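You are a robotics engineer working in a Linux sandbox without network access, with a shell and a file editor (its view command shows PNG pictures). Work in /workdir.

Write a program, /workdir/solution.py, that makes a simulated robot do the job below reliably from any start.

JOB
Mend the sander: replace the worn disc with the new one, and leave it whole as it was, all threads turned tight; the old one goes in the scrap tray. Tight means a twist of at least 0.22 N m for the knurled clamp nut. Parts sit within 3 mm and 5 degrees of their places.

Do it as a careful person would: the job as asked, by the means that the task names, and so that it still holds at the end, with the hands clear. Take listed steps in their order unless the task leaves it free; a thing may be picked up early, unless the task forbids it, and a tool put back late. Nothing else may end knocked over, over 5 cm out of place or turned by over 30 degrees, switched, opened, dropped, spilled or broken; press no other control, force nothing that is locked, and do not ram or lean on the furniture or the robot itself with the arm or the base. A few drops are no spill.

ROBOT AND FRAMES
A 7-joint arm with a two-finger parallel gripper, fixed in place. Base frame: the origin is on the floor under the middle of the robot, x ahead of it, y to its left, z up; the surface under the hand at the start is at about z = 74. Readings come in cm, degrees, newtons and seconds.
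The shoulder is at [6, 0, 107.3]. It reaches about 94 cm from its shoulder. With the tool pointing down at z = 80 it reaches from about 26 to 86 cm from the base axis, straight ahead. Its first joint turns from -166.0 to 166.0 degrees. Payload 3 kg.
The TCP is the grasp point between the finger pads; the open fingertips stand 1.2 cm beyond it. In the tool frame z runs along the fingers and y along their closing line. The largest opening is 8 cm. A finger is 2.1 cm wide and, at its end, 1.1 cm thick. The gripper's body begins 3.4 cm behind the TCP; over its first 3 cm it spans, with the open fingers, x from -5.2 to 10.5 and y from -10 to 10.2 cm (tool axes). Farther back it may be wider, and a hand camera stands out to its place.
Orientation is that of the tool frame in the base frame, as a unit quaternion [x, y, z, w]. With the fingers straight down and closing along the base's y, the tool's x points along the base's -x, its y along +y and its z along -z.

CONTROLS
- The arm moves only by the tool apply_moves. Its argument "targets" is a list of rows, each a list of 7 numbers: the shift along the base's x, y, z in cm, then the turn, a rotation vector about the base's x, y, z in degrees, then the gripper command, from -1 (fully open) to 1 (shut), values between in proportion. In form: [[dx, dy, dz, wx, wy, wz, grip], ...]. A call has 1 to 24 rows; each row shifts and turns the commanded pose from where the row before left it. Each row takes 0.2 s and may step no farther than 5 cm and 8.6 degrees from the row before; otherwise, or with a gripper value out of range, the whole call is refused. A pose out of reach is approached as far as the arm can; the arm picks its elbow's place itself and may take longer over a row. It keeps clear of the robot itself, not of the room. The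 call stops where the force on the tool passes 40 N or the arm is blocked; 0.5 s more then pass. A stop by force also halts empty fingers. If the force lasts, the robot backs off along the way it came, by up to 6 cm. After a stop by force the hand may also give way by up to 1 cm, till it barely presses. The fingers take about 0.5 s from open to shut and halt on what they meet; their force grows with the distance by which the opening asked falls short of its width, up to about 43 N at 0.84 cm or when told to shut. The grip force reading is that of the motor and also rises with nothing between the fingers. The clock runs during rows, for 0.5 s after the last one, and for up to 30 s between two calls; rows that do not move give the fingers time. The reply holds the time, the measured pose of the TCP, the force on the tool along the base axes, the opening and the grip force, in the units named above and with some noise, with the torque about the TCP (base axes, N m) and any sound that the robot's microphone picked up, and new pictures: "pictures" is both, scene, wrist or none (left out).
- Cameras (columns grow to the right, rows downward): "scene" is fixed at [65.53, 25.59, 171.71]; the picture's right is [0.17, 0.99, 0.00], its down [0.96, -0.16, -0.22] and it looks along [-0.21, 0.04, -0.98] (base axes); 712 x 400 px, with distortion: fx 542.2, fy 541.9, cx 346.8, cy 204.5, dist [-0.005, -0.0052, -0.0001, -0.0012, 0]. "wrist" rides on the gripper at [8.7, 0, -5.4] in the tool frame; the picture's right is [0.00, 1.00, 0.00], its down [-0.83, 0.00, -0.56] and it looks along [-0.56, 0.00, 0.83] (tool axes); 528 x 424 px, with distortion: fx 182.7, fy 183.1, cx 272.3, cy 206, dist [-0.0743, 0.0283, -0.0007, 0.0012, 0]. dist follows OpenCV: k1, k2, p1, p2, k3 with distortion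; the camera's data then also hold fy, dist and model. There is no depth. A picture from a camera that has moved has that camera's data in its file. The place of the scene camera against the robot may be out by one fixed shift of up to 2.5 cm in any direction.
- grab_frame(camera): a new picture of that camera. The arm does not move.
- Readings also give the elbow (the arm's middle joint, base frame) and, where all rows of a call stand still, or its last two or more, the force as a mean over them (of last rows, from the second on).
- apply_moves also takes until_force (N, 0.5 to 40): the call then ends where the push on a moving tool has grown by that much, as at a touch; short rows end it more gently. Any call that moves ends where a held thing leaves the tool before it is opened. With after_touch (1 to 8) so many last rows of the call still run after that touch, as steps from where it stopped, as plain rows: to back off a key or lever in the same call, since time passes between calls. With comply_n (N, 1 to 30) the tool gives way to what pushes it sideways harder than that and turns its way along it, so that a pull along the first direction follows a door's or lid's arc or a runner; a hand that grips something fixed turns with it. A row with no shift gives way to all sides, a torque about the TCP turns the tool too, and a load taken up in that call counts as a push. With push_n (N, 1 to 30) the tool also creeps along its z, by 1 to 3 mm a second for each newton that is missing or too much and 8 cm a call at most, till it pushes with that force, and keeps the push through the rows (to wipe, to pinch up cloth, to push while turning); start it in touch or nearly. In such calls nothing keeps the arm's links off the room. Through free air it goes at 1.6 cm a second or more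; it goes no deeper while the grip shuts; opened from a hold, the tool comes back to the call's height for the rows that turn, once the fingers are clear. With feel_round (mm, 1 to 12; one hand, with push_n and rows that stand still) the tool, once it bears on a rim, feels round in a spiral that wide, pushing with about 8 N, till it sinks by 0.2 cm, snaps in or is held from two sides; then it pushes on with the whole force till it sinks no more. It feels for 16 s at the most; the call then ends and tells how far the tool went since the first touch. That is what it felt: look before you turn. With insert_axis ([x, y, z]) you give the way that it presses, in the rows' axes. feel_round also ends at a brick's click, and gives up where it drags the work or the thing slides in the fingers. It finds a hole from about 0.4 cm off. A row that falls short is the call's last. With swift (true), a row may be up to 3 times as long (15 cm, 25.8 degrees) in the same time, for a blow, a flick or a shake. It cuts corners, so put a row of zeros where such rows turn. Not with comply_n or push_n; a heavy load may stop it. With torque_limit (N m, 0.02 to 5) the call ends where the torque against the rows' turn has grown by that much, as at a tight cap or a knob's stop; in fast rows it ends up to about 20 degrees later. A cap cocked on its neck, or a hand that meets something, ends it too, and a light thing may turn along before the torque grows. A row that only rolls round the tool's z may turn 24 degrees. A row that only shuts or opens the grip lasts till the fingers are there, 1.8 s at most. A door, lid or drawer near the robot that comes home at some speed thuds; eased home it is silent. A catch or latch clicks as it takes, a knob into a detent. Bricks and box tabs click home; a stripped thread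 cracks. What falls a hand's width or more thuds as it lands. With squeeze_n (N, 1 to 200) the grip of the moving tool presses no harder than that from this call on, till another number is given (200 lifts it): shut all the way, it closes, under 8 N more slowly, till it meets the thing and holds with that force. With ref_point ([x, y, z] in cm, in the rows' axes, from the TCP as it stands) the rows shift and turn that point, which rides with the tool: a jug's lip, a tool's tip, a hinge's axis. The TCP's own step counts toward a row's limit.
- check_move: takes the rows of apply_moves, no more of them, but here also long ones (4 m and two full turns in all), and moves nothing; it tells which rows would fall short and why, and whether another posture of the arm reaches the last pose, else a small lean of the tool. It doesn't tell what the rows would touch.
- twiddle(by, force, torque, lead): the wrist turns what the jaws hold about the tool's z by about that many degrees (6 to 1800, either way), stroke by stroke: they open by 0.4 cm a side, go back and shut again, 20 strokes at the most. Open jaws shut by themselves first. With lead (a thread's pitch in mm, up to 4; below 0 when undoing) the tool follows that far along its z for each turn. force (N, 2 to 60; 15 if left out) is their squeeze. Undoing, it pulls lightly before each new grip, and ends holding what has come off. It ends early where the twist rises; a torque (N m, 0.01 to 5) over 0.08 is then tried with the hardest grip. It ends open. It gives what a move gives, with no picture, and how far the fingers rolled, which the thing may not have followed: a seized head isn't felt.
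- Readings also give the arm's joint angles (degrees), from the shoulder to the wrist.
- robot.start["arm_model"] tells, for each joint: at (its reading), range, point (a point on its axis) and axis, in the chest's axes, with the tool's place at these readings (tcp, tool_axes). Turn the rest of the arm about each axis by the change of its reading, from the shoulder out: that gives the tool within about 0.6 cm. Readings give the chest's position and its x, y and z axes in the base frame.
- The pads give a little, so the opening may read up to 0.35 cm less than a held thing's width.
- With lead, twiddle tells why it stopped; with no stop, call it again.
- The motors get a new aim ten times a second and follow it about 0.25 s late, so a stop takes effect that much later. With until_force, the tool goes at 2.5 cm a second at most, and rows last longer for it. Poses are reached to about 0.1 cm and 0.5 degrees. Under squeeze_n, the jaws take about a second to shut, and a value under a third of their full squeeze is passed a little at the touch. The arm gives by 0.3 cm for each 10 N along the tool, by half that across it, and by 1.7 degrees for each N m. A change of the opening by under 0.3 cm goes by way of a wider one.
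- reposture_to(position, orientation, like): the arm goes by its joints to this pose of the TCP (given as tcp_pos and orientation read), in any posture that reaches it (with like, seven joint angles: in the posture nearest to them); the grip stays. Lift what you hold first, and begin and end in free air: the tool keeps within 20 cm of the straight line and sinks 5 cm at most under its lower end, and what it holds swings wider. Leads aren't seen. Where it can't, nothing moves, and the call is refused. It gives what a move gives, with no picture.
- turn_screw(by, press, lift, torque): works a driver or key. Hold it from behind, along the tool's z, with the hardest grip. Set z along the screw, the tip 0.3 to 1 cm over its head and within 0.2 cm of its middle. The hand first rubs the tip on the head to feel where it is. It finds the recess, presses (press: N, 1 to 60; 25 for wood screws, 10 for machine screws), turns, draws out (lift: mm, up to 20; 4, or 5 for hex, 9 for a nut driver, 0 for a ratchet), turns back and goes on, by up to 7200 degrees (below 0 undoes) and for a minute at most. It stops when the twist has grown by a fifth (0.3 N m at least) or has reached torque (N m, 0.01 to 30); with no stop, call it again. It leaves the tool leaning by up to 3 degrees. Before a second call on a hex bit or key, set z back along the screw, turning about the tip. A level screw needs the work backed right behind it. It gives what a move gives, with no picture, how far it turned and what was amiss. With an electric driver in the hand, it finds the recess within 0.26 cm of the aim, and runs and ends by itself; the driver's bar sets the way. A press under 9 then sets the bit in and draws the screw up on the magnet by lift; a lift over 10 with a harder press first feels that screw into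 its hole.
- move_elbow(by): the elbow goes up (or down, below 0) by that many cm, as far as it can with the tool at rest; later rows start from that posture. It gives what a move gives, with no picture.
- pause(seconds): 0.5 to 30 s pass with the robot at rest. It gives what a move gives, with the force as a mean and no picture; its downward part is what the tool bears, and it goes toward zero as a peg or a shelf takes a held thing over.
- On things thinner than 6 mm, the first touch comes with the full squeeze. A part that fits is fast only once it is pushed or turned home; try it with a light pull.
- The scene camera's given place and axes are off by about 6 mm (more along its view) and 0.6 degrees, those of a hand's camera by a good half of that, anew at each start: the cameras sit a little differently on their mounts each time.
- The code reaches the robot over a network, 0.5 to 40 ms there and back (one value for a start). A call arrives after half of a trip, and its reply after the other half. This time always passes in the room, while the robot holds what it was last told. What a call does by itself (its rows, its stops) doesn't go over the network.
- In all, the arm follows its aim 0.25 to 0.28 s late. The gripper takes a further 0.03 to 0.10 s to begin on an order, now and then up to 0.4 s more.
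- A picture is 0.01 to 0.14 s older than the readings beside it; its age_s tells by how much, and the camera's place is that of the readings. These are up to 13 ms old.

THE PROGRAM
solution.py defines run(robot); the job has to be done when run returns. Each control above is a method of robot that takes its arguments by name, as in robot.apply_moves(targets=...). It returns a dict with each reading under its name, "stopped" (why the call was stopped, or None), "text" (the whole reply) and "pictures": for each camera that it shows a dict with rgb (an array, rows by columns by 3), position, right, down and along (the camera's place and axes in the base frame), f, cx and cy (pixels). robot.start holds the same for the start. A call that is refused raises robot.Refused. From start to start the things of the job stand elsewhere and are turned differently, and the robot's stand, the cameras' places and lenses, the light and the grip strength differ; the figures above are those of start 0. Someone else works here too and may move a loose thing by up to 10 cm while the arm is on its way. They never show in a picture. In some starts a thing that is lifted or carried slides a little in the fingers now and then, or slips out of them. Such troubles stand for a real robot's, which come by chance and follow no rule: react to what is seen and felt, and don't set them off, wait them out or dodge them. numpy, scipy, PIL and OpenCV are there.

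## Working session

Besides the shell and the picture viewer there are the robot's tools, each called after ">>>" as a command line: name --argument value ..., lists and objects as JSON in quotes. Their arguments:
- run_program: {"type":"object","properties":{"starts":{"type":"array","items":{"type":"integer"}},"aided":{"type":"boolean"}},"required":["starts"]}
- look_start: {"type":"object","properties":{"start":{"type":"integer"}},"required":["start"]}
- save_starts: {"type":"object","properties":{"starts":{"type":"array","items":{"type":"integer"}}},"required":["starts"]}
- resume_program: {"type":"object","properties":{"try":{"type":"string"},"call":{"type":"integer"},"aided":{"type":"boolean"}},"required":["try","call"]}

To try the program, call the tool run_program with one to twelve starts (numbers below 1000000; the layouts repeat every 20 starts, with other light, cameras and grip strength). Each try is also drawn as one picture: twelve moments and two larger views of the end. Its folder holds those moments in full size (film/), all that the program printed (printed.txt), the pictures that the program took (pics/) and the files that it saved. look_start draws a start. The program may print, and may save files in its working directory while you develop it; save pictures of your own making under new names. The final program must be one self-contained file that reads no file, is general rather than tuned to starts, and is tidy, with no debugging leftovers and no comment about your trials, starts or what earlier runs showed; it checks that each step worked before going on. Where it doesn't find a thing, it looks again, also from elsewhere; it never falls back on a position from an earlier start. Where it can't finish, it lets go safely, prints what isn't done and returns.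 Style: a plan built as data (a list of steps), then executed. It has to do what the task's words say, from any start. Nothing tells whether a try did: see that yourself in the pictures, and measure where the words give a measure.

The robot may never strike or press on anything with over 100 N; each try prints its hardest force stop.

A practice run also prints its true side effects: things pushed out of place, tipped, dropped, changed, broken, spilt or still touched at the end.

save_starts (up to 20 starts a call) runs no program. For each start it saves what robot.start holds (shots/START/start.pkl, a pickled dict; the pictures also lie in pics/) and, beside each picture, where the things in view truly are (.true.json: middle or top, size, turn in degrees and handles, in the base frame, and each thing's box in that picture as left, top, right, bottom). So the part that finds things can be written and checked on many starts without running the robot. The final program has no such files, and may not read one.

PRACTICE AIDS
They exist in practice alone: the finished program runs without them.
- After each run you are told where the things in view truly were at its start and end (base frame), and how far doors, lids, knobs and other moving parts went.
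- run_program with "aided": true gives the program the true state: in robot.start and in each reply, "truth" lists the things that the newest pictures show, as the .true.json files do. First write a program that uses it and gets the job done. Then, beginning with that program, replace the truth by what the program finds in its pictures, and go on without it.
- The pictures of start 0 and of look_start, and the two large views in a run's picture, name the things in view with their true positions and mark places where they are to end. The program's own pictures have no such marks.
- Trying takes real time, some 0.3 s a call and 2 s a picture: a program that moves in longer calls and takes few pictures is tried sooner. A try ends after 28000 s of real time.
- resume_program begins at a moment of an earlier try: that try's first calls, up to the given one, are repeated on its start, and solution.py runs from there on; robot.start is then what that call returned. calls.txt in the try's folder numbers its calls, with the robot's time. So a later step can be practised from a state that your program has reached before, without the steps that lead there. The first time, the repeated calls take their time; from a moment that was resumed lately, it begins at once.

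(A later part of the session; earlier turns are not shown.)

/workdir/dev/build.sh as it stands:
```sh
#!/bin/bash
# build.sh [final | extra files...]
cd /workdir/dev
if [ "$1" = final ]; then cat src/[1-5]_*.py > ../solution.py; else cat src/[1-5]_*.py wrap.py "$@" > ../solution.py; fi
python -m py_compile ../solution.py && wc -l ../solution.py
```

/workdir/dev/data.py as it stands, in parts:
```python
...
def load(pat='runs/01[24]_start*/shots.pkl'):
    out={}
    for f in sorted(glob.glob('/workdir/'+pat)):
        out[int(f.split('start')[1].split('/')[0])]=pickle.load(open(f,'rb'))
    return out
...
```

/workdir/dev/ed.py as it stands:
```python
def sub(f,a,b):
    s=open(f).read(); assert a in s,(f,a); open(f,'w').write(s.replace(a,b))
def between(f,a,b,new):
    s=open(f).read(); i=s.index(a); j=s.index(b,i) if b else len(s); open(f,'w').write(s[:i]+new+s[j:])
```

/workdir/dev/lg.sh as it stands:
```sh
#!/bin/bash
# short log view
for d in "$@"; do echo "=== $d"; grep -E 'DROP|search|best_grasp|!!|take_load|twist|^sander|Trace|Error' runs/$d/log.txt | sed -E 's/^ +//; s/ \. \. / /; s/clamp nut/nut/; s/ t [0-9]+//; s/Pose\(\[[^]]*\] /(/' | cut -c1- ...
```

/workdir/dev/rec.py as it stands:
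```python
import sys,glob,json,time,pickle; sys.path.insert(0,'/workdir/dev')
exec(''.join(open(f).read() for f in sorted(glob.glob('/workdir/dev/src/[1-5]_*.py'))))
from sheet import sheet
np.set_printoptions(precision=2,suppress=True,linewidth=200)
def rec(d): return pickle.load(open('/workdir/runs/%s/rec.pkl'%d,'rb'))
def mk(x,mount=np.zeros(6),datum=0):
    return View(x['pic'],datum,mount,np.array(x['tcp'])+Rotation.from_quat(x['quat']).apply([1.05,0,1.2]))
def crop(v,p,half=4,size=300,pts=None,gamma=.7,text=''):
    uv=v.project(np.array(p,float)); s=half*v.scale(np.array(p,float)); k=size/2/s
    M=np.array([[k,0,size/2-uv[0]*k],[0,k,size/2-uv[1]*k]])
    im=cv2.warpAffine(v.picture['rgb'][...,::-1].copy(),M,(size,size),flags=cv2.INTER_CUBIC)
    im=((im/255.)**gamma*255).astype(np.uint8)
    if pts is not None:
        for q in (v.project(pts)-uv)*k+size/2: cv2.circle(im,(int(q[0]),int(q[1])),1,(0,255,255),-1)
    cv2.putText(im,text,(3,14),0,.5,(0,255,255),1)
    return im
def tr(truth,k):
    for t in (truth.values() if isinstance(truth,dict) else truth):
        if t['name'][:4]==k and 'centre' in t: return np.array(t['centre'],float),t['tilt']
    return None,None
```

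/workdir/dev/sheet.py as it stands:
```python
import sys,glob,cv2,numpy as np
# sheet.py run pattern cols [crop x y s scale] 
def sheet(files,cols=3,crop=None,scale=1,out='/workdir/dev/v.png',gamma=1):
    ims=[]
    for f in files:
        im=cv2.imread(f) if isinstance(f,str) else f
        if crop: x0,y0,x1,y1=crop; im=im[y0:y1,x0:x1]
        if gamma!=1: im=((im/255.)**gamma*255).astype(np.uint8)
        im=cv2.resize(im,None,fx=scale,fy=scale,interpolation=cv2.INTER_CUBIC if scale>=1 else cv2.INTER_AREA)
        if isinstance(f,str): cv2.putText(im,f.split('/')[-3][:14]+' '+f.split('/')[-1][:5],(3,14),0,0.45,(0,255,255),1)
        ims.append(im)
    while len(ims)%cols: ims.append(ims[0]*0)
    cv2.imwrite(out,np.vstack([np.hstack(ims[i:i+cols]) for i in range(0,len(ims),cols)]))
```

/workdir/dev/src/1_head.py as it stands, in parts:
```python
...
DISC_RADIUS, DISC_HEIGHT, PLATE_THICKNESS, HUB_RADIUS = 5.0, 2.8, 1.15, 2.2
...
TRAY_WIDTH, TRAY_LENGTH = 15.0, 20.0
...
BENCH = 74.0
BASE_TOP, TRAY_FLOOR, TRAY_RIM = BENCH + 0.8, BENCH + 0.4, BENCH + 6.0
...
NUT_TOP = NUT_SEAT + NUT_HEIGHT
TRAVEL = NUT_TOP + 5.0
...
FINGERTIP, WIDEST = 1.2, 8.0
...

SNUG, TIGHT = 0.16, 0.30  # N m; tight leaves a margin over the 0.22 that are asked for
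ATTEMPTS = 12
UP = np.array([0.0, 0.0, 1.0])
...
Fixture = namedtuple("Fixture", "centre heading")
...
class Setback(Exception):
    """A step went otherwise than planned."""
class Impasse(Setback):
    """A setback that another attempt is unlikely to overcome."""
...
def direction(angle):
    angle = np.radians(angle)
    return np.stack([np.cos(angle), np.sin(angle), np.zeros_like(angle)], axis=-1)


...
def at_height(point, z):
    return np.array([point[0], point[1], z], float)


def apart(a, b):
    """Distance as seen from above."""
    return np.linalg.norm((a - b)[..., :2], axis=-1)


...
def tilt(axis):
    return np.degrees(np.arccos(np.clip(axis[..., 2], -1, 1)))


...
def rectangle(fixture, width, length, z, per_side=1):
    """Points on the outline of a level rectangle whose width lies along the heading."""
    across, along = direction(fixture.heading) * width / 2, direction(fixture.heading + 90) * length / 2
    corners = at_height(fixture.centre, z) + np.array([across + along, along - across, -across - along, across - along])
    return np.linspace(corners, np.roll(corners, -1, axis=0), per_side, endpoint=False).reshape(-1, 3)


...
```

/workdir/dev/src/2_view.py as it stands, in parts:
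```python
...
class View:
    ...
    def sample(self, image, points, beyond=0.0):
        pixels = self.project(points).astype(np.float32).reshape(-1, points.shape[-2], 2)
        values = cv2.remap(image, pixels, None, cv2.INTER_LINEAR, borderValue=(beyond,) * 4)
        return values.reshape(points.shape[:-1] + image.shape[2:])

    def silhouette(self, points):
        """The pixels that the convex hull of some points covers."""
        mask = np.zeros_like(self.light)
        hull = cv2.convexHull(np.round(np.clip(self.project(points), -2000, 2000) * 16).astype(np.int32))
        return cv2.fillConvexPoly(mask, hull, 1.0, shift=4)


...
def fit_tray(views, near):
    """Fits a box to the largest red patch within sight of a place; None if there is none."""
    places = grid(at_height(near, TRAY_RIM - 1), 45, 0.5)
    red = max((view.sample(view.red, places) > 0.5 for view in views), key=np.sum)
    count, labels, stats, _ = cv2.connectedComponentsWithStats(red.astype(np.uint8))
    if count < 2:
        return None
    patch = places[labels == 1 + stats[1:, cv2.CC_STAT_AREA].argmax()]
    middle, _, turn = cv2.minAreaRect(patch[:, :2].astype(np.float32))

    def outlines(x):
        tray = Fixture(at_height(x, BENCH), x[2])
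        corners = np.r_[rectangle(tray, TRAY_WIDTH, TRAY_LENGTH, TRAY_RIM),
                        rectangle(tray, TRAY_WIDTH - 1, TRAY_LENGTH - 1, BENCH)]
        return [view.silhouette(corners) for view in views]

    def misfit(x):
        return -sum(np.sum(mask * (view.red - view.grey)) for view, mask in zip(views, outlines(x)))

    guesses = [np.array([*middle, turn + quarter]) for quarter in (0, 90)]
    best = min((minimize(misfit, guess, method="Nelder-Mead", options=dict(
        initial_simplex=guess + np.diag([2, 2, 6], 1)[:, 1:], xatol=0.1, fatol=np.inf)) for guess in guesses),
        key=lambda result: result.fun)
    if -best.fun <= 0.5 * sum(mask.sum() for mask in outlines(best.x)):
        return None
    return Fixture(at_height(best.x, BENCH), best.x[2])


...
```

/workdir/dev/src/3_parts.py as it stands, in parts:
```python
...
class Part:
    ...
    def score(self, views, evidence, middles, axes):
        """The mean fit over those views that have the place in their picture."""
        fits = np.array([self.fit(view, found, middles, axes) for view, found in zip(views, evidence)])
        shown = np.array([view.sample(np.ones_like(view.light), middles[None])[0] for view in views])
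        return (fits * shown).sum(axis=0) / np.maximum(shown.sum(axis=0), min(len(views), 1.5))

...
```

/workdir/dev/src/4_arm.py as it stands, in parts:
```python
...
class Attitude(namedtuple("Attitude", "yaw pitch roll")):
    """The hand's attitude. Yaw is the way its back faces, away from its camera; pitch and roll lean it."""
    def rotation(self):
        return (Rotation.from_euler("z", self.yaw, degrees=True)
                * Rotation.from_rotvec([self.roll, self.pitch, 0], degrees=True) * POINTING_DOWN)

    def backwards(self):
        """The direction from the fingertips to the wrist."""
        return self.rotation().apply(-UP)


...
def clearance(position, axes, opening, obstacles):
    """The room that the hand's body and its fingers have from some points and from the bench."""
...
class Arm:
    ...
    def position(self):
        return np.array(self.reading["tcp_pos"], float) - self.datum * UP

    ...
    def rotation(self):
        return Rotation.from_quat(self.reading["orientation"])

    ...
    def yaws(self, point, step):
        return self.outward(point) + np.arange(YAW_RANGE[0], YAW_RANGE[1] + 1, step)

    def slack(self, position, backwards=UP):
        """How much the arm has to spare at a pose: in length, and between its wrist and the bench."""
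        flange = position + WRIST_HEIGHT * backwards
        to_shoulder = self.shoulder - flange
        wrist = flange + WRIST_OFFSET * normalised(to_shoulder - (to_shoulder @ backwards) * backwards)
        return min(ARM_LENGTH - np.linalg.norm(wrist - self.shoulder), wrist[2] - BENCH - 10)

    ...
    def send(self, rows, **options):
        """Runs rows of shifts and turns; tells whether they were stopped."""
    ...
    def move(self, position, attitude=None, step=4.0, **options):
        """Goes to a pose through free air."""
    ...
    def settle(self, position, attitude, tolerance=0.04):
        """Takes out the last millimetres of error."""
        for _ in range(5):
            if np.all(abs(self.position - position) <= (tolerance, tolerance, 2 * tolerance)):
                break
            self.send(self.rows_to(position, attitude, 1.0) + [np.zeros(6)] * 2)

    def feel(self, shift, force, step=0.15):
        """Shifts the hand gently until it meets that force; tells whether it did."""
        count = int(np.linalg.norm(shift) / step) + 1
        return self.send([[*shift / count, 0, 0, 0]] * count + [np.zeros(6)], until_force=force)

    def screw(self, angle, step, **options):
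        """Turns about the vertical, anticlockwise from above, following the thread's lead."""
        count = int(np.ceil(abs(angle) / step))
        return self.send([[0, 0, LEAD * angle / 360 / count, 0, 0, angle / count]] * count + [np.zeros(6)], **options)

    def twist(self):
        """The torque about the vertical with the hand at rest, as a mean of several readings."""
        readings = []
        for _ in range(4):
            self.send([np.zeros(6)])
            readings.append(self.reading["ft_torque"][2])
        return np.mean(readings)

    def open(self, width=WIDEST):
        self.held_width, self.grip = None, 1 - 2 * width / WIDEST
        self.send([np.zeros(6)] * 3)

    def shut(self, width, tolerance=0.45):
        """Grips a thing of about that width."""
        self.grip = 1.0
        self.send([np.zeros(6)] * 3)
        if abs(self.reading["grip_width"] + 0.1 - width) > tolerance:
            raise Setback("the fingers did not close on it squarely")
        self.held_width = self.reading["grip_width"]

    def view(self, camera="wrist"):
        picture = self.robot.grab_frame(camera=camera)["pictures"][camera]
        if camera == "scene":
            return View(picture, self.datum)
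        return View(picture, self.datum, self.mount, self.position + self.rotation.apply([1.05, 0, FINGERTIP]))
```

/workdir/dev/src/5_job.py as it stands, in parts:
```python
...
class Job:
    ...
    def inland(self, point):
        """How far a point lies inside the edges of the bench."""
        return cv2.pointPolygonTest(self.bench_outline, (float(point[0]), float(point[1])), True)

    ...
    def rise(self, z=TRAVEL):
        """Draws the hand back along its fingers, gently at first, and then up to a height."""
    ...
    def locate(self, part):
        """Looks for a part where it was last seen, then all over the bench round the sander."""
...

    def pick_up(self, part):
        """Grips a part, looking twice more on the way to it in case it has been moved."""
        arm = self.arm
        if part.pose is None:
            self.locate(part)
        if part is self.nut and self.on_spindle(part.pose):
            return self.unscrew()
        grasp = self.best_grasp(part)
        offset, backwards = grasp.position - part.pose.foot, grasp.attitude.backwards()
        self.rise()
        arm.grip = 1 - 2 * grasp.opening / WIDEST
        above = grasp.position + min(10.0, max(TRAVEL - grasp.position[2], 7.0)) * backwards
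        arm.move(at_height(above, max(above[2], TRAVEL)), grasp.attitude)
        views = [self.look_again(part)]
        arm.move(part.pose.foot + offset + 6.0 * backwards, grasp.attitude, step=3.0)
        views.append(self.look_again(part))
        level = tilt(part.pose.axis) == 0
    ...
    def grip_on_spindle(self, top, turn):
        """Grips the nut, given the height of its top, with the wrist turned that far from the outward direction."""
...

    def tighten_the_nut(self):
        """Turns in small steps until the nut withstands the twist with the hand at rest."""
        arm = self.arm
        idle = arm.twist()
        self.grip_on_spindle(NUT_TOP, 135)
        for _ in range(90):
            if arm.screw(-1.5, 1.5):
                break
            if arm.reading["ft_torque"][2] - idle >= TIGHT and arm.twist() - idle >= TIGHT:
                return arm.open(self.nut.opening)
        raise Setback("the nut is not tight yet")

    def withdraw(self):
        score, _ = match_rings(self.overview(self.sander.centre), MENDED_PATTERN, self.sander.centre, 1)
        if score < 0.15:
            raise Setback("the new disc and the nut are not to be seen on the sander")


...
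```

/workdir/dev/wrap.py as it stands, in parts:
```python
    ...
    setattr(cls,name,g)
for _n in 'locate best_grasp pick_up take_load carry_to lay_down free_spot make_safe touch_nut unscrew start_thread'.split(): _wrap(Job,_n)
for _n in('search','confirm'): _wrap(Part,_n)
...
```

```bash
cd /workdir && sed -n '/pick_up clamp nut #181/,/#235/p' runs/025_start55/log.txt | cut -c1-200 | head -40; cat > dev/t3.py <<'E'
exec(open('/workdir/dev/rec.py').read())
r=rec('025_start55')
ims=[]
for x in r['shots']:
    if 195<=x['n']<=232:
        v=mk(x); ims.append(crop(v,[74,-7,75],half=7,size=250,text=str(x['n'])))
while len(ims)%6: ims.append(ims[0]*0)
cv2.imwrite('/workdir/dev/v.png',np.vstack([np.hstack(ims[i:i+6]) for i in range(0,len(ims),6)]))
# visible share of tray
for d,c,h in (('025_start55',[49,-29,74],90),('025_start48',[62.2,14.2,74],135),('025_start58',[69.3,28.3,74],135)):
    pts=rectangle(Fixture(np.array(c,float),h),15,20,80,8)
    print([ (x['n'],round(float(mk(x).sample(np.ones_like(mk(x).light),pts).mean()),2)) for x in rec(d)['shots'] if x['cam']=='wrist'])
E
python dev/t3.py
```

```text
pick_up clamp nut #181 t 377 !! the fingers did not close on it squarely
  locate clamp nut #181 t 377
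    search . . [67.8  -0.63 90.77] 18 #189 t 390 -> (0.80,Pose([72.75 -5.87 75.84] tilt 176 az 118)) centre [72.72 -5.81 74.95] 
    search . . [72.72 -5.81 74.95] 18 #197 t 413 -> (0.83,Pose([72.75 -5.87 75.78] tilt 175 az -25)) centre [72.83 -5.9  74.88] 
    fit_tray 4 [ 50.33 -30.44  74.  ] -> (array([ 49.49, -29.27,  74.  ]), np.float64(93.1))
  best_grasp clamp nut #197 t 413 -> ([72.83 -5.9  75.8 ],(69.95,-24.00,0),5.60,3.30,174.50)
  confirm . . #200 t 433 -> Pose([72.83 -5.85 75.8 ] tilt 180 az -25) centre [72.83 -5.85 74.9 ] 
  confirm . . #202 t 435 -> Pose([73.13 -6.25 75.8 ] tilt 180 az -25) centre [73.13 -6.25 74.9 ] 
make_safe #207 t 442
pick_up clamp nut #211 t 450
  locate clamp nut #211 t 450
    search . . [73.13 -6.25 74.9 ] 18 #219 t 463 -> (0.77,Pose([76.04 -9.38 75.8 ] tilt 173 az 16)) centre [76.15 -9.34 74.9 ] 
    fit_tray 4 [ 49.49 -29.27  74.  ] -> (array([ 49.25, -31.57,  74.  ]), np.float64(109.9))
  best_grasp clamp nut #219 t 463 -> ([76.15 -9.34 75.8 ],(37.41,-24.00,0),5.60,3.30,174.50)
  confirm . . #221 t 482 -> Pose([76.05 -9.29 75.8 ] tilt 180 az 16) centre [76.05 -9.29 74.9 ] 
  confirm . . #223 t 484 -> Pose([75.98 -9.43 75.8 ] tilt 180 az 16) centre [75.98 -9.43 74.9 ] 
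  take_load clamp nut Pose([75.98 -9.43 75.8 ] tilt 180 az 16) #231 t 494 w 3.31 f 40 
free_spot #231 t 494 -> ([68.03 -0.98 74.  ],104.10)
lay_down [68.03 -0.98 74.  ] 104.10 #231 t 494
  carry_to [68.03 -0.98 74.  ] (104.10,56.00,0.00) #231 t 494
pick_up clamp nut #241 t 527
  locate clamp nut #241 t 527
    search . . [68.15 -1.17 74.9 ] 18 #249 t 541 -> (0.78,Pose([68.04  1.44 73.95] tilt 4 az -2)) centre [68.11  1.43 74.85] 
    fit_tray 4 [ 49.25 -31.57  74.  ] -> (array([ 48.84, -28.02,  74.  ]), np.float64(86.4))
  best_grasp clamp nut #249 t 541 -> ([68.11  1.43 75.6 ],(46.32,0.00,0),5.60,3.30,45.00)
  confirm . . #251 t 560 -> Pose([68.27  1.45 74.  ] tilt 0 az 0) centre [68.27  1.45 74.9 ] 
  confirm . . #253 t 561 -> Pose([68.17  1.25 74.  ] tilt 0 az 0) centre [68.17  1.25 74.9 ] 
  take_load clamp nut Pose([68.2   1.34 74.  ] tilt 0 az 0) #260 t 571 w 3.23 f 40 
start_thread #260 t 571
  carry_to [49.99 -9.    0.  ] (123.43,0.00,0.00) #260 t 571
  #266 t 582.8 [50.06, -9.07, 89.03] w 3.22 F [0.5, -1.0, -1.9] T -0.03 stopped in row 14: the force on the tool changed b []
  #268 t 587.7 [49.97, -8.93, 88.97] w 3.22 F [0.1, 1.0, -1.8] T -0.05 stopped in row 4: the force on the tool changed by []
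touch_nut #268 t 588 -> 88.77
  #274 t 597.2 [49.95, -8.96, 89.99] w 0.0 F [0.7, 0.1, 0.1] T -0.02 stopped in row 15: the force on the tool changed b []
#324 t 750.1 [50.0, -8.98, 87.86] w 3.23 F [0.0, 0.4, -0.2] T 0.03 stopped in row 8: the torque grew by the amount as []
touch_nut #324 t 750 -> 87.98
  #330 t 761.5 [49.93, -8.96, 89.2] w 0.02 F [0.4, 0.6, 1.1] T -0.03 stopped in row 22: the force on the tool changed b []
== tighten the clamp nut #331
twist #331 t 762 -> -0.01
twist #344 t 776 -> 0.11
[(3, 1.0), (5, 0.23), (7, 0.78), (9, 0.03), (11, 0.53), (104, 0.41), (106, 0.38), (115, 0.72), (124, 0.81), (126, 0.78), (128, 0.81), (130, 0.75), (132, 0.19), (134, 0.0), (148, 0.62), (150, 0.0), (152, 0.0), (162, 0.0), (164, 0.12), (166, 0.0), (168, 0.0), (170, 0.0), (172, 0.0), (183, 0.0), (185, 0.0), (187, 0.0), (189, 0.35), (191, 0.0), (193, 0.03), (195, 0.16), (197, 0.0), (200, 0.0), (202, 0.0), (213, 0.0), (215, 0.03), (217, 0.16), (219, 0.0), (221, 0.0), (223, 0.0), (243, 0.0), (245, 0.0), (247, 0.16), (249, 0.0), (251, 0.0), (253, 0.0), (390, 1.0)]
[(3, 1.0), (5, 0.34), (7, 0.81), (9, 0.09), (11, 0.57), (102, 0.41), (104, 0.41), (112, 0.74), (121, 0.81), (123, 0.75), (125, 0.81), (127, 0.75), (130, 0.0), (132, 0.0), (148, 0.5), (150, 0.03), (152, 0.0), (334, 1.0)]
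[(3, 1.0), (5, 0.31), (7, 0.75), (9, 0.0), (11, 0.67), (105, 0.38), (107, 0.38), (118, 0.72), (127, 0.84), (129, 0.74), (131, 0.8), (133, 0.69), (135, 0.0), (137, 0.0), (155, 0.31), (157, 0.41), (159, 0.0), (307, 1.0)]
```

View /workdir/dev/v.png

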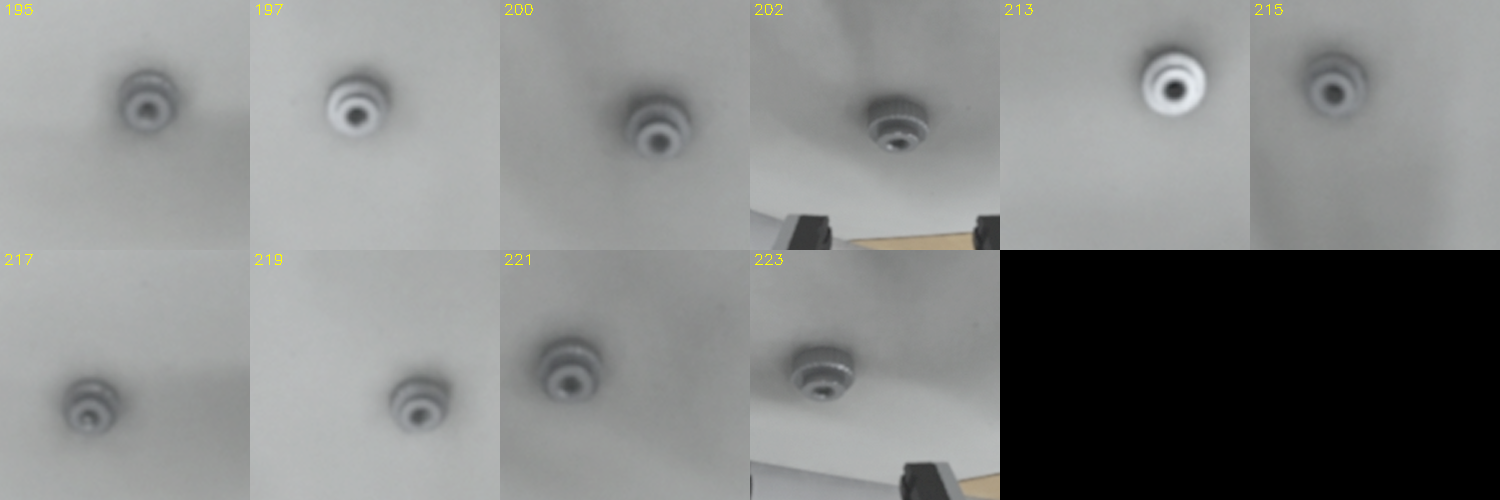

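```bash
cd /workdir/dev/src && python - <<'E'
exec(open('../ed.py').read())
sub('2_view.py','''    def silhouette(self, points):''','''    def shows(self, points):
        return self.sample(np.ones_like(self.light), points)

    def silhouette(self, points):''')
sub('3_parts.py','view.sample(np.ones_like(view.light), middles[None])[0]','view.shows(middles)')
sub('2_view.py','''    if -best.fun <= 0.5 * sum(mask.sum() for mask in outlines(best.x)):
        return None
    return Fixture(at_height(best.x, BENCH), best.x[2])
''','''    tray = Fixture(at_height(best.x, BENCH), best.x[2])
    in_sight = max(view.shows(rectangle(tray, TRAY_WIDTH, TRAY_LENGTH, TRAY_RIM, 8)).mean() for view in views)
    return tray if in_sight > 0.55 and -best.fun > 0.5 * sum(mask.sum() for mask in outlines(best.x)) else None
''')
sub('2_view.py','None if there is none.','None if there is none in good view.')
between('5_job.py','    def tighten_the_nut(self):','    def withdraw(self):','''    def tighten_the_nut(self):
        """Turns in small steps until the nut has twice withstood the twist with the hand at rest."""
        arm = self.arm
        idle, proofs = arm.twist(), 0
        self.grip_on_spindle(NUT_TOP, 160)
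        for _ in range(150):
            if arm.screw(-1.5, 1.5):
                break
            proofs += arm.reading["ft_torque"][2] - idle >= TIGHT and arm.twist() - idle >= TIGHT
            if proofs == 2:
                return arm.open(self.nut.opening)
        raise Setback("the nut is not tight yet")

''')
sub('1_head.py','SNUG, TIGHT = 0.16, 0.30','SNUG, TIGHT = 0.16, 0.29')
E
cd /workdir; cat > dev/x5.py <<'E'
_left={'clamp nut':2,'new disc':2}
def HOOK(job,place,att):
    n=job.load.part.name; c=job.sander.centre
    if _left.get(n) and job.load.square and apart(place,c)<1:
        _S['px'].drop=lambda q: apart(q,c)<0.35 and q[2]>89.5; _left[n]-=1
E
dev/build.sh x5.py; rm -rf __pycache__
```

```text
1263 ../solution.py
```

>>> run_program --starts '[36,37,38,41,42,44,45,48]' --aided true

```text
start 36: the program ran to its end; ended at 389 s after 192 calls; force stops 0; side effects: none; picture: runs/026_start36/film.png
truly, at the start (base frame, cm): new disc middle [53.8, 50.9, 75.4], turned -175.0 degrees; knurled clamp nut middle [52.3, 32.5, 87.1], turned -45.0 degrees; worn disc middle [52.3, 32.5, 84.8], turned -45.0 degrees; scrap tray top [65.8, 17.7, 74.4], turned -45.0 degrees
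truly, at the end (base frame, cm): new disc middle [60.6, 59.9, 75.4], turned -68.0 degrees; knurled clamp nut middle [66.1, 46.6, 74.9], turned -52.0 degrees; worn disc middle [66.0, 17.5, 75.8], turned -80.0 degrees; scrap tray top [65.8, 17.7, 74.4], turned -45.0 degrees; scrap tray middle [65.8, 17.7, 77.0], turned -45.0 degrees
While trying to fit the new disc: it slipped out of the fingers.
While trying to fit the new disc: the new disc lies so that the hand cannot grip it.
While trying to fit the new disc: the new disc lies so that the hand cannot grip it.
While trying to fit the new disc: the new disc lies so that the hand cannot grip it.
Not done: fit the new disc; screw the clamp nut on; tighten the clamp nut; take the hand away and look the sander over.

start 37: the program ran to its end; ended at 395 s after 205 calls; force stops 1, the hardest at 40 N; side effects: none; picture: runs/026_start37/film.png
truly, at the start (base frame, cm): new disc middle [21.3, 37.5, 75.4], turned 99.0 degrees; knurled clamp nut middle [38.2, 32.5, 87.1], turned -45.0 degrees; worn disc middle [38.2, 32.5, 84.8], turned -45.0 degrees; scrap tray top [51.6, 17.7, 74.4], turned -45.0 degrees; scrap tray middle [51.6, 17.7, 77.0], turned -45.0 degrees
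truly, at the end (base frame, cm): new disc middle [22.4, 49.0, 75.4], turned -177.0 degrees; knurled clamp nut middle [50.1, 50.6, 74.9], turned -51.0 degrees; worn disc middle [51.7, 17.5, 75.8], turned -91.0 degrees; scrap tray top [51.6, 17.7, 74.4], turned -45.0 degrees
While trying to fit the new disc: the new disc is not where it was.
While trying to fit the new disc: it slipped out of the fingers.
While trying to fit the new disc: the new disc lies so that the hand cannot grip it.
While trying to fit the new disc: the new disc lies so that the hand cannot grip it.
While trying to fit the new disc: the new disc lies so that the hand cannot grip it.
Not done: fit the new disc; screw the clamp nut on; tighten the clamp nut; take the hand away and look the sander over.

start 38: the program ran to its end; ended at 363 s after 185 calls; force stops 0; side effects: none; picture: runs/026_start38/film.png
truly, at the start (base frame, cm): new disc middle [48.1, 60.1, 75.4], turned 55.0 degrees; knurled clamp nut middle [55.9, 43.1, 87.1], turned -45.0 degrees; worn disc middle [55.9, 43.1, 84.8], turned -45.0 degrees; scrap tray top [69.3, 28.3, 74.4], turned -45.0 degrees; scrap tray middle [69.3, 28.3, 77.0], turned -45.0 degrees
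truly, at the end (base frame, cm): new disc middle [58.0, 57.3, 75.4], turned -63.0 degrees; knurled clamp nut middle [37.7, 49.2, 74.9], turned -62.0 degrees; worn disc middle [69.5, 28.2, 75.8], turned -87.0 degrees; scrap tray top [69.3, 28.3, 74.4], turned -45.0 degrees; scrap tray middle [69.3, 28.3, 77.0], turned -45.0 degrees
While trying to fit the new disc: it slipped out of the fingers.
While trying to fit the new disc: the new disc lies so that the hand cannot grip it.
While trying to fit the new disc: the new disc lies so that the hand cannot grip it.
While trying to fit the new disc: the new disc lies so that the hand cannot grip it.
Not done: fit the new disc; screw the clamp nut on; tighten the clamp nut; take the hand away and look the sander over.

start 41: the program ran to its end; ended at 556 s after 287 calls; force stops 3, the hardest at 40 N; side effects: none; picture: runs/026_start41/film.png
truly, at the start (base frame, cm): new disc middle [52.7, 65.9, 75.4], turned 55.0 degrees; knurled clamp nut middle [52.3, 46.7, 87.1], turned -45.0 degrees; worn disc middle [52.3, 46.7, 84.8], turned -45.0 degrees; scrap tray top [65.8, 31.8, 74.4], turned -45.0 degrees; scrap tray middle [65.8, 31.8, 77.0], turned -45.0 degrees
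truly, at the end (base frame, cm): new disc middle [29.4, 63.8, 75.4], turned -37.0 degrees; knurled clamp nut middle [45.0, 58.7, 74.9], turned 88.0 degrees; worn disc middle [66.0, 31.7, 75.8], turned -91.0 degrees; scrap tray top [65.8, 31.8, 74.4], turned -45.0 degrees
While trying to fit the new disc: it slipped out of the fingers.
While trying to fit the new disc: it slipped out of the fingers.
While trying to fit the new disc: the fingers did not close on it squarely.
While trying to fit the new disc: it slipped out of the fingers.
While trying to fit the new disc: the new disc lies so that the hand cannot grip it.
While trying to fit the new disc: the new disc lies so that the hand cannot grip it.
Not done: fit the new disc; screw the clamp nut on; tighten the clamp nut; take the hand away and look the sander over.

start 42: the program ran to its end; ended at 364 s after 185 calls; force stops 0; side effects: none; picture: runs/026_start42/film.png
truly, at the start (base frame, cm): new disc middle [34.0, 50.3, 75.4], turned -169.0 degrees; knurled clamp nut middle [48.8, 43.1, 87.1], turned -45.0 degrees; worn disc middle [48.8, 43.1, 84.8], turned -45.0 degrees; scrap tray top [62.2, 28.3, 74.4], turned -45.0 degrees
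truly, at the end (base frame, cm): new disc middle [22.9, 55.2, 75.4], turned -42.0 degrees; knurled clamp nut middle [45.0, 63.0, 74.9], turned -41.0 degrees; worn disc middle [62.5, 27.7, 75.8], turned -90.0 degrees; scrap tray top [62.2, 28.3, 74.4], turned -45.0 degrees; coarse disc pack middle [-3.9, 85.9, 74.7], turned -59.0 degrees
While trying to fit the new disc: it slipped out of the fingers.
While trying to fit the new disc: the new disc lies so that the hand cannot grip it.
While trying to fit the new disc: the new disc lies so that the hand cannot grip it.
While trying to fit the new disc: the new disc lies so that the hand cannot grip it.
Not done: fit the new disc; screw the clamp nut on; tighten the clamp nut; take the hand away and look the sander over.

start 44: the program ran to its end; ended at 409 s after 207 calls; force stops 0; side effects: none; picture: runs/026_start44/film.png
truly, at the start (base frame, cm): new disc middle [19.0, 46.7, 75.4], turned -130.0 degrees; knurled clamp nut middle [38.2, 39.6, 87.1], turned -45.0 degrees; worn disc middle [38.2, 39.6, 84.8], turned -45.0 degrees; scrap tray top [51.6, 24.7, 74.4], turned -45.0 degrees
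truly, at the end (base frame, cm): new disc middle [26.2, 49.5, 75.4], turned -110.0 degrees; knurled clamp nut middle [56.3, 51.9, 74.9], turned -33.0 degrees; worn disc middle [52.0, 24.6, 75.8], turned -96.0 degrees; scrap tray top [51.6, 24.7, 74.4], turned -45.0 degrees; scrap tray middle [51.6, 24.7, 77.0], turned -45.0 degrees
While trying to fit the new disc: it slipped out of the fingers.
While trying to fit the new disc: it slipped out of the fingers.
While trying to fit the new disc: the new disc lies so that the hand cannot grip it.
While trying to fit the new disc: the new disc lies so that the hand cannot grip it.
While trying to fit the new disc: the new disc lies so that the hand cannot grip it.
Not done: fit the new disc; screw the clamp nut on; tighten the clamp nut; take the hand away and look the sander over.

start 45: the program ran to its end; ended at 363 s after 180 calls; force stops 0; side effects: none; picture: runs/026_start45/film.png
truly, at the start (base frame, cm): new disc middle [41.2, 59.4, 75.4], turned -133.0 degrees; knurled clamp nut middle [52.3, 39.6, 87.1], turned -45.0 degrees; worn disc middle [52.3, 39.6, 84.8], turned -45.0 degrees; scrap tray top [65.8, 24.8, 74.4], turned -45.0 degrees; scrap tray middle [65.8, 24.8, 77.0], turned -45.0 degrees
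truly, at the end (base frame, cm): new disc middle [40.9, 61.4, 75.4], turned -178.0 degrees; knurled clamp nut middle [52.4, 55.6, 74.9], turned 11.0 degrees; worn disc middle [65.8, 24.6, 75.8], turned -87.0 degrees; scrap tray top [65.8, 24.8, 74.4], turned -45.0 degrees
While trying to fit the new disc: it slipped out of the fingers.
While trying to fit the new disc: the new disc lies so that the hand cannot grip it.
While trying to fit the new disc: the new disc lies so that the hand cannot grip it.
While trying to fit the new disc: the new disc lies so that the hand cannot grip it.
Not done: fit the new disc; screw the clamp nut on; tighten the clamp nut; take the hand away and look the sander over.

start 48: the program ran to its end; ended at 365 s after 183 calls; force stops 0; side effects: none; picture: runs/026_start48/film.png
truly, at the start (base frame, cm): new disc middle [34.3, 37.5, 75.4], turned 35.0 degrees; knurled clamp nut middle [48.8, 29.0, 87.1], turned -45.0 degrees; worn disc middle [48.8, 29.0, 84.8], turned -45.0 degrees; scrap tray top [62.2, 14.2, 74.4], turned -45.0 degrees
truly, at the end (base frame, cm): new disc middle [24.7, 46.3, 75.4], turned 71.0 degrees; knurled clamp nut middle [60.9, 41.0, 74.9], turned -11.0 degrees; worn disc middle [62.3, 14.1, 75.8], turned -79.0 degrees; scrap tray top [62.2, 14.2, 74.4], turned -45.0 degrees
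While trying to fit the new disc: it slipped out of the fingers.
While trying to fit the new disc: the new disc lies so that the hand cannot grip it.
While trying to fit the new disc: the new disc lies so that the hand cannot grip it.
While trying to fit the new disc: the new disc lies so that the hand cannot grip it.
Not done: fit the new disc; screw the clamp nut on; tighten the clamp nut; take the hand away and look the sander over.
```

```bash
cd /workdir/dev/src && python - <<'E'
exec(open('../ed.py').read())
f='5_job.py'
sub(f,'''    def pick_up(self, part):''','''    def turn_over(self, disc):
        """Rights a disc that lies on its hub: leaning fingers catch under the rim and tip it over its far edge."""
        arm, obstacles = self.arm, self.obstacles(disc)
        centre, disc.pose = at_height(disc.pose.foot, BENCH), None
        options = []
        for yaw in arm.yaws(centre, 10):
            attitude, ahead = Attitude(yaw, TIPPING_PITCH, 0.0), -direction(yaw)
            path = [centre + way * ahead + height * UP for way, height in TIPPING_PATH]
            hand = min(min(clearance(point, attitude.rotation().as_matrix(), TIPPING_OPENING, obstacles)) for point in path[2:])
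            start = min(clearance(path[0] + UP, attitude.rotation().as_matrix(), TIPPING_OPENING, obstacles))
            reach = min(arm.slack(point, attitude.backwards()) for point in (*path, at_height(path[0], TRAVEL)))
            room = min(apart(obstacles, centre + way * ahead).min() - DISC_RADIUS for way in (7, 11, 15))
            landing = centre + 14 * ahead
            if min(hand, start) > 0.5 and reach > 1.5 and self.inland(landing) > 7:
                options.append((min(room, 3) + min(self.inland(landing), arm.slack(landing) + 12, 20) / 4, attitude, path))
        if not options:
            raise Impasse(f"there is no room to turn the {disc.name} over")
        _, attitude, path = max(options, key=lambda option: option[0])
        self.rise()
        arm.grip = 1 - 2 * TIPPING_OPENING / WIDEST
        arm.move(at_height(path[0], TRAVEL), attitude)
        arm.move(path[0] + 3 * UP, attitude, step=2.5)
        arm.feel(-3.6 * UP, force=3)
        lift = (arm.position[2] + 0.1 - path[0][2]) * UP
        if lift[2] > 0.5:
            raise Setback(f"the fingers met something beside the {disc.name}")
        arm.settle(path[0] + lift, attitude)
        for point in path[1:]:
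            if arm.feel(point + lift - arm.position, force=8, step=0.4):
                break
        disc.last_seen = arm.position - 5 * direction(attitude.yaw)

    def pick_up(self, part):''')
sub(f,'''            self.locate(part)
        if part is self.nut and self.on_spindle''','''            self.locate(part)
        if part is not self.nut and tilt(part.pose.axis) > 140:
            self.turn_over(part)
            self.locate(part)
        if part is self.nut and self.on_spindle''')
sub('1_head.py','''SNUG, TIGHT =''','''# Tipping a disc over: the TCP's way, as (ahead of the disc's middle, above the bench)
TIPPING_PITCH, TIPPING_OPENING = 35.0, 5.0
TIPPING_PATH = ((-8.0, 1.7), (-4.6, 1.7), (-1.8, 4.7), (1.9, 7.5), (6.4, 8.2), (9.5, 7.7))

SNUG, TIGHT =''')
sub('../wrap.py',"'locate best_grasp","'turn_over locate best_grasp")
sub('../lg.sh',"twist|","turn_over|")
E
cd /workdir; dev/build.sh x5.py; rm -rf __pycache__; sed -n '/== fit the new/,$p' runs/026_start37/log.txt | cut -c1-200 | head -40;  sed -n '/== fit the new/,$p' runs/026_start41/log.txt | cut -c1-200 | head -80
```

```text
1302 ../solution.py
== fit the new disc #132
pick_up new disc #132 t 268 !! the new disc is not where it was
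  best_grasp new disc #132 t 268 -> ([21.18 37.54 76.75],(82.98,0.00,0),7.00,4.40,0.00)
  confirm . . #134 t 276 -> Pose([21.25 37.47 74.  ] tilt 0 az 0) centre [21.25 37.47 75.4 ] TRUE [21.3, 37.5, 75.4] tilt 0
  confirm . . #136 t 278 centre None TRUE [25.2, 41.5, 75.4] tilt 0
make_safe #136 t 278
pick_up new disc #139 t 282
  locate new disc #139 t 282
    search . . [21.25 37.47 74.58] 18 #147 t 296 -> (0.93,Pose([27.5  43.95 74.01] tilt 2 az 45)) centre [27.54 43.99 75.41] TRUE [27.5, 43.9, 75.4] tilt 0
    search . . [27.52 43.96 74.59] 18 #155 t 309 -> (0.94,Pose([27.42 43.94 73.9 ] tilt 1 az 26)) centre [27.44 43.95 75.3 ] TRUE [27.5, 43.9, 75.4] tilt 0
    fit_tray 4 [51.55 17.75 74.  ] -> None
  best_grasp new disc #155 t 309 -> ([27.43 43.94 76.75],(-10.99,0.00,0),7.00,4.40,0.00)
  confirm . . #157 t 315 -> Pose([27.43 43.91 74.  ] tilt 0 az 0) centre [27.43 43.91 75.4 ] TRUE [27.5, 43.9, 75.4] tilt 0
  confirm . . #159 t 316 -> Pose([27.43 43.86 74.  ] tilt 0 az 0) centre [27.43 43.86 75.4 ] TRUE [27.5, 43.9, 75.4] tilt 0
  take_load new disc Pose([27.48 43.87 74.  ] tilt 0 az 0) #165 t 325 w 4.30 f 40 TRUE [27.5, 43.9, 75.5] tilt 0
carry_to [38.18 32.54  0.  ] (-10.91,0.00,0.00) #165 t 325 !! it slipped out of the fingers
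  DROP at [38.21 32.58 92.01] [38.34, 32.54, 96.38]
make_safe #168 t 334
pick_up new disc #169 t 335 !! the new disc lies so that the hand cannot grip it
  locate new disc #169 t 335
    search . . [38.34 32.54 96.37] 18 #177 t 346 -> (0.91,Pose([22.37 49.21 76.53] tilt 179 az -104)) centre [22.36 49.19 75.13] TRUE [22.4, 49.0, 75.4] tilt 180
    search . . [22.37 49.2  75.95] 18 #185 t 361 -> (0.90,Pose([22.34 49.04 76.48] tilt 179 az 135)) centre [22.32 49.05 75.08] TRUE [22.4, 49.0, 75.4] tilt 180
    fit_tray 4 [51.55 17.75 74.  ] -> None
  best_grasp new disc #185 t 361 !! the new disc lies so that the hand cannot grip it
make_safe #185 t 361
pick_up new disc #186 t 365 !! the new disc lies so that the hand cannot grip it
  locate new disc #186 t 365
    search . . [22.33 49.04 76.22] 18 #194 t 376 -> (0.90,Pose([22.32 49.11 76.48] tilt 180 az -16)) centre [22.33 49.11 75.08] TRUE [22.4, 49.0, 75.4] tilt 180
    fit_tray 4 [51.55 17.75 74.  ] -> None
  best_grasp new disc #194 t 376 !! the new disc lies so that the hand cannot grip it
make_safe #194 t 376
pick_up new disc #195 t 380 !! the new disc lies so that the hand cannot grip it
  locate new disc #195 t 380
    search . . [22.33 49.11 76.22] 18 #203 t 391 -> (0.90,Pose([22.32 49.09 76.48] tilt 180 az -83)) centre [22.32 49.08 75.08] TRUE [22.4, 49.0, 75.4] tilt 180
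    fit_tray 4 [51.55 17.75 74.  ] -> None
  best_grasp new disc #203 t 391 !! the new disc lies so that the hand cannot grip it
make_safe #203 t 391
== fit the new disc #130
pick_up new disc #130 t 268
  best_grasp new disc #130 t 268 -> ([52.75 66.12 76.75],(69.74,-8.00,0),7.00,4.40,4.00)
  confirm . . #132 t 276 -> Pose([52.65 65.95 74.  ] tilt 0 az 0) centre [52.65 65.95 75.4 ] TRUE [52.7, 65.9, 75.4] tilt 0
  confirm . . #134 t 278 -> Pose([52.7  65.95 74.  ] tilt 0 az 0) centre [52.7  65.95 75.4 ] TRUE [52.7, 65.9, 75.4] tilt 0
  take_load new disc Pose([52.7  66.04 74.  ] tilt 0 az 0) #138 t 284 w 4.21 f 30 TRUE [52.6, 65.9, 75.4] tilt 0
free_spot #138 t 284 -> ([32.28 48.72 74.  ],66.66)
lay_down [32.28 48.72 74.  ] 66.66 #138 t 284
  carry_to [32.28 48.72 74.  ] (66.66,0.00,0.00) #138 t 284
  #144 t 301.3 [32.35, 49.05, 77.36] w 4.21 F [0.2, -0.5, -0.1] T 0.0 stopped in row 24: the force on the tool changed b []
pick_up new disc #147 t 307
  best_grasp new disc #147 t 307 -> ([32.28 48.77 76.75],(106.68,0.00,0),7.00,4.40,0.00)
  confirm . . #149 t 310 -> Pose([32.33 48.87 74.  ] tilt 0 az 0) centre [32.33 48.87 75.4 ] TRUE [32.3, 48.9, 75.4] tilt 0
  confirm . . #151 t 311 -> Pose([32.33 48.85 74.  ] tilt 0 az 0) centre [32.33 48.85 75.4 ] TRUE [32.3, 48.9, 75.4] tilt 0
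  #155 t 316.9 [32.29, 48.97, 76.7] w 4.3 F [0.2, -0.4, 0.6] T 0.02 stopped in row 1: the force on the tool passed its []
  take_load new disc Pose([32.27 49.   74.  ] tilt 0 az 0) #155 t 317 w 4.30 f 31 TRUE [32.3, 48.9, 75.4] tilt 0
carry_to [52.31 46.68  0.  ] (106.58,0.00,0.00) #155 t 317 !! it slipped out of the fingers
  DROP at [52.33 46.66 91.92] [52.43, 46.68, 96.49]
make_safe #158 t 326
pick_up new disc #159 t 328
  locate new disc #159 t 328
    search . . [52.43 46.68 96.5 ] 18 #167 t 341 -> (0.84,Pose([42.65 50.25 75.25] tilt 17 az 131)) centre [42.39 50.56 76.59] TRUE [42.4, 50.5, 76.3] tilt 12
    search . . [42.54 50.37 75.8 ] 18 #175 t 355 -> (0.91,Pose([42.59 50.3  74.84] tilt 12 az 102)) centre [42.52 50.58 76.21] TRUE [42.4, 50.5, 76.3] tilt 12
    fit_tray 4 [65.73 31.89 74.  ] -> None
  best_grasp new disc #175 t 355 -> ([42.46 50.86 77.53],(-41.03,-8.00,-8),7.00,4.40,1.67)
  confirm . . #178 t 368 -> Pose([42.69 50.23 74.84] tilt 12 az 102) centre [42.62 50.51 76.21] TRUE [42.4, 50.5, 76.3] tilt 12
  confirm . . #180 t 369 -> Pose([42.55 50.32 74.84] tilt 12 az 102) centre [42.49 50.6  76.21] TRUE [42.4, 50.5, 76.3] tilt 12
  #188 t 379.4 [42.49, 50.88, 77.65] w 4.64 F [0.0, 0.2, 0.5] T -0.01 stopped in row 1: the force on the tool passed its []
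  take_load new disc Pose([42.55 50.32 74.84] tilt 12 az 102) #188 t 379 w 4.64 f 0 TRUE [42.6, 50.6, 76.3] tilt 12
free_spot #188 t 379 -> ([32.28 48.72 74.  ],-33.34)
lay_down [32.28 48.72 74.  ] -33.34 #188 t 379 !! it slipped out of the fingers
  carry_to [32.28 48.72 74.  ] (-33.34,0.00,0.00) #188 t 379 !! it slipped out of the fingers
    #189 t 384.0 [42.48, 51.5, 80.56] w 0.0 F [0.6, 0.2, -0.1] T 0.05 stopped in row 9: the held thing left the tool; th []
make_safe #189 t 384
pick_up new disc #193 t 390 !! the fingers did not close on it squarely
  locate new disc #193 t 390
    search . . [42.48 51.5  80.57] 18 #201 t 401 -> (0.92,Pose([42.19 51.31 74.75] tilt 11 az 96)) centre [42.16 51.58 76.12] TRUE [42.1, 51.5, 76.2] tilt 10
    fit_tray 4 [65.73 31.89 74.  ] -> None
  best_grasp new disc #201 t 401 -> ([42.14 51.83 77.45],(-30.20,0.00,0),7.00,4.40,14.28)
  confirm . . #204 t 413 -> Pose([42.2  51.3  74.75] tilt 11 az 96) centre [42.18 51.56 76.12] TRUE [42.1, 51.5, 76.2] tilt 10
  confirm . . #206 t 414 -> Pose([42.16 51.26 74.75] tilt 11 az 96) centre [42.14 51.52 76.12] TRUE [42.1, 51.5, 76.2] tilt 10
  #214 t 424.1 [42.13, 51.87, 77.55] w 4.92 F [0.0, 0.1, 2.0] T 0.03 stopped in row 1: the force on the tool passed its []
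make_safe #214 t 424
pick_up new disc #217 t 429
  locate new disc #217 t 429
    search . . [42.15 51.37 75.31] 18 #225 t 440 -> (0.91,Pose([42.39 51.04 74.78] tilt 11 az 101)) centre [42.34 51.3  76.16] TRUE [42.2, 51.2, 76.2] tilt 10
    fit_tray 4 [65.73 31.89 74.  ] -> None
  best_grasp new disc #225 t 440 -> ([42.29 51.55 77.48],(-30.49,0.00,0),7.00,4.40,13.59)
  confirm . . #228 t 451 -> Pose([42.39 50.97 74.78] tilt 11 az 101) centre [42.34 51.23 76.16] TRUE [42.2, 51.2, 76.2] tilt 10
  confirm . . #230 t 453 -> Pose([42.34 50.99 74.78] tilt 11 az 101) centre [42.29 51.25 76.16] TRUE [42.2, 51.2, 76.2] tilt 10
  take_load new disc Pose([42.34 50.99 74.78] tilt 11 az 101) #238 t 464 w 4.25 f 31 TRUE [42.3, 51.6, 76.3] tilt 12
free_spot #238 t 464 -> ([32.28 48.72 74.  ],-33.34)
lay_down [32.28 48.72 74.  ] -33.34 #238 t 464
  carry_to [32.28 48.72 74.  ] (-33.34,0.00,0.00) #238 t 464
  #244 t 479.2 [32.28, 49.19, 77.59] w 4.25 F [0.0, 0.4, -0.7] T 0.01 stopped in row 3: the force on the tool changed by []
pick_up new disc #247 t 484
  best_grasp new disc #247 t 484 -> ([32.3  48.72 76.75],(106.64,0.00,0),7.00,4.40,0.00)
  confirm . . #249 t 490 -> Pose([32.08 49.4  74.  ] tilt 0 az 0) centre [32.08 49.4  75.4 ] TRUE [32.1, 49.3, 75.4] tilt 0
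  confirm . . #251 t 491 -> Pose([32.1  49.34 74.  ] tilt 0 az 0) centre [32.1  49.34 75.4 ] TRUE [32.1, 49.3, 75.4] tilt 0
  take_load new disc Pose([32.06 49.41 74.  ] tilt 0 az 0) #255 t 497 w 4.24 f 31 TRUE [32.0, 49.3, 75.4] tilt 0
carry_to [52.31 46.68  0.  ] (106.83,0.00,0.00) #255 t 497 !! it slipped out of the fingers
  DROP at [52.28 46.65 91.93] [52.26, 46.73, 96.56]
make_safe #258 t 507
pick_up new disc #259 t 508 !! the new disc lies so that the hand cannot grip it
  locate new disc #259 t 508
    search . . [52.26 46.73 96.57] 18 #267 t 522 -> (0.69,Pose([29.28 63.92 76.45] tilt 177 az -51)) centre [29.32 63.87 75.05] TRUE [29.4, 63.8, 75.4] tilt 180
    search . . [29.3  63.9  75.88] 18 #275 t 536 -> (0.89,Pose([29.36 63.89 76.5 ] tilt 180 az -95)) centre [29.35 63.89 75.1 ] TRUE [29.4, 63.8, 75.4] tilt 180
    fit_tray 4 [65.73 31.89 74.  ] -> None
  best_grasp new disc #275 t 536 !! the new disc lies so that the hand cannot grip it
make_safe #275 t 536
pick_up new disc #276 t 541 !! the new disc lies so that the hand cannot grip it
  locate new disc #276 t 541
    search . . [29.35 63.89 76.22] 18 #284 t 551 -> (0.89,Pose([29.36 63.93 76.47] tilt 179 az -173)) centre [29.34 63.93 75.07] TRUE [29.4, 63.8, 75.4] tilt 180
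    fit_tray 4 [65.73 31.89 74.  ] -> None
  best_grasp new disc #284 t 551 !! the new disc lies so that the hand cannot grip it
make_safe #284 t 551
```

```bash
cd /workdir/dev/src && python - <<'E'
exec(open('../ed.py').read())
between('4_arm.py','    def shut(self, width','    def view(self','''    def shut(self, width):
        """Grips a thing of about that width."""
        self.grip = 1.0
        halted = all(self.send([np.zeros(6)] * 3) for _ in range(3))
        if halted or abs(self.reading["grip_width"] + 0.1 - width) > 0.45:
            raise Setback("the fingers did not close on it squarely")
        self.held_width = self.reading["grip_width"]

''')
E
cd /workdir; dev/build.sh x5.py; rm -rf __pycache__
```

```text
1302 ../solution.py
```

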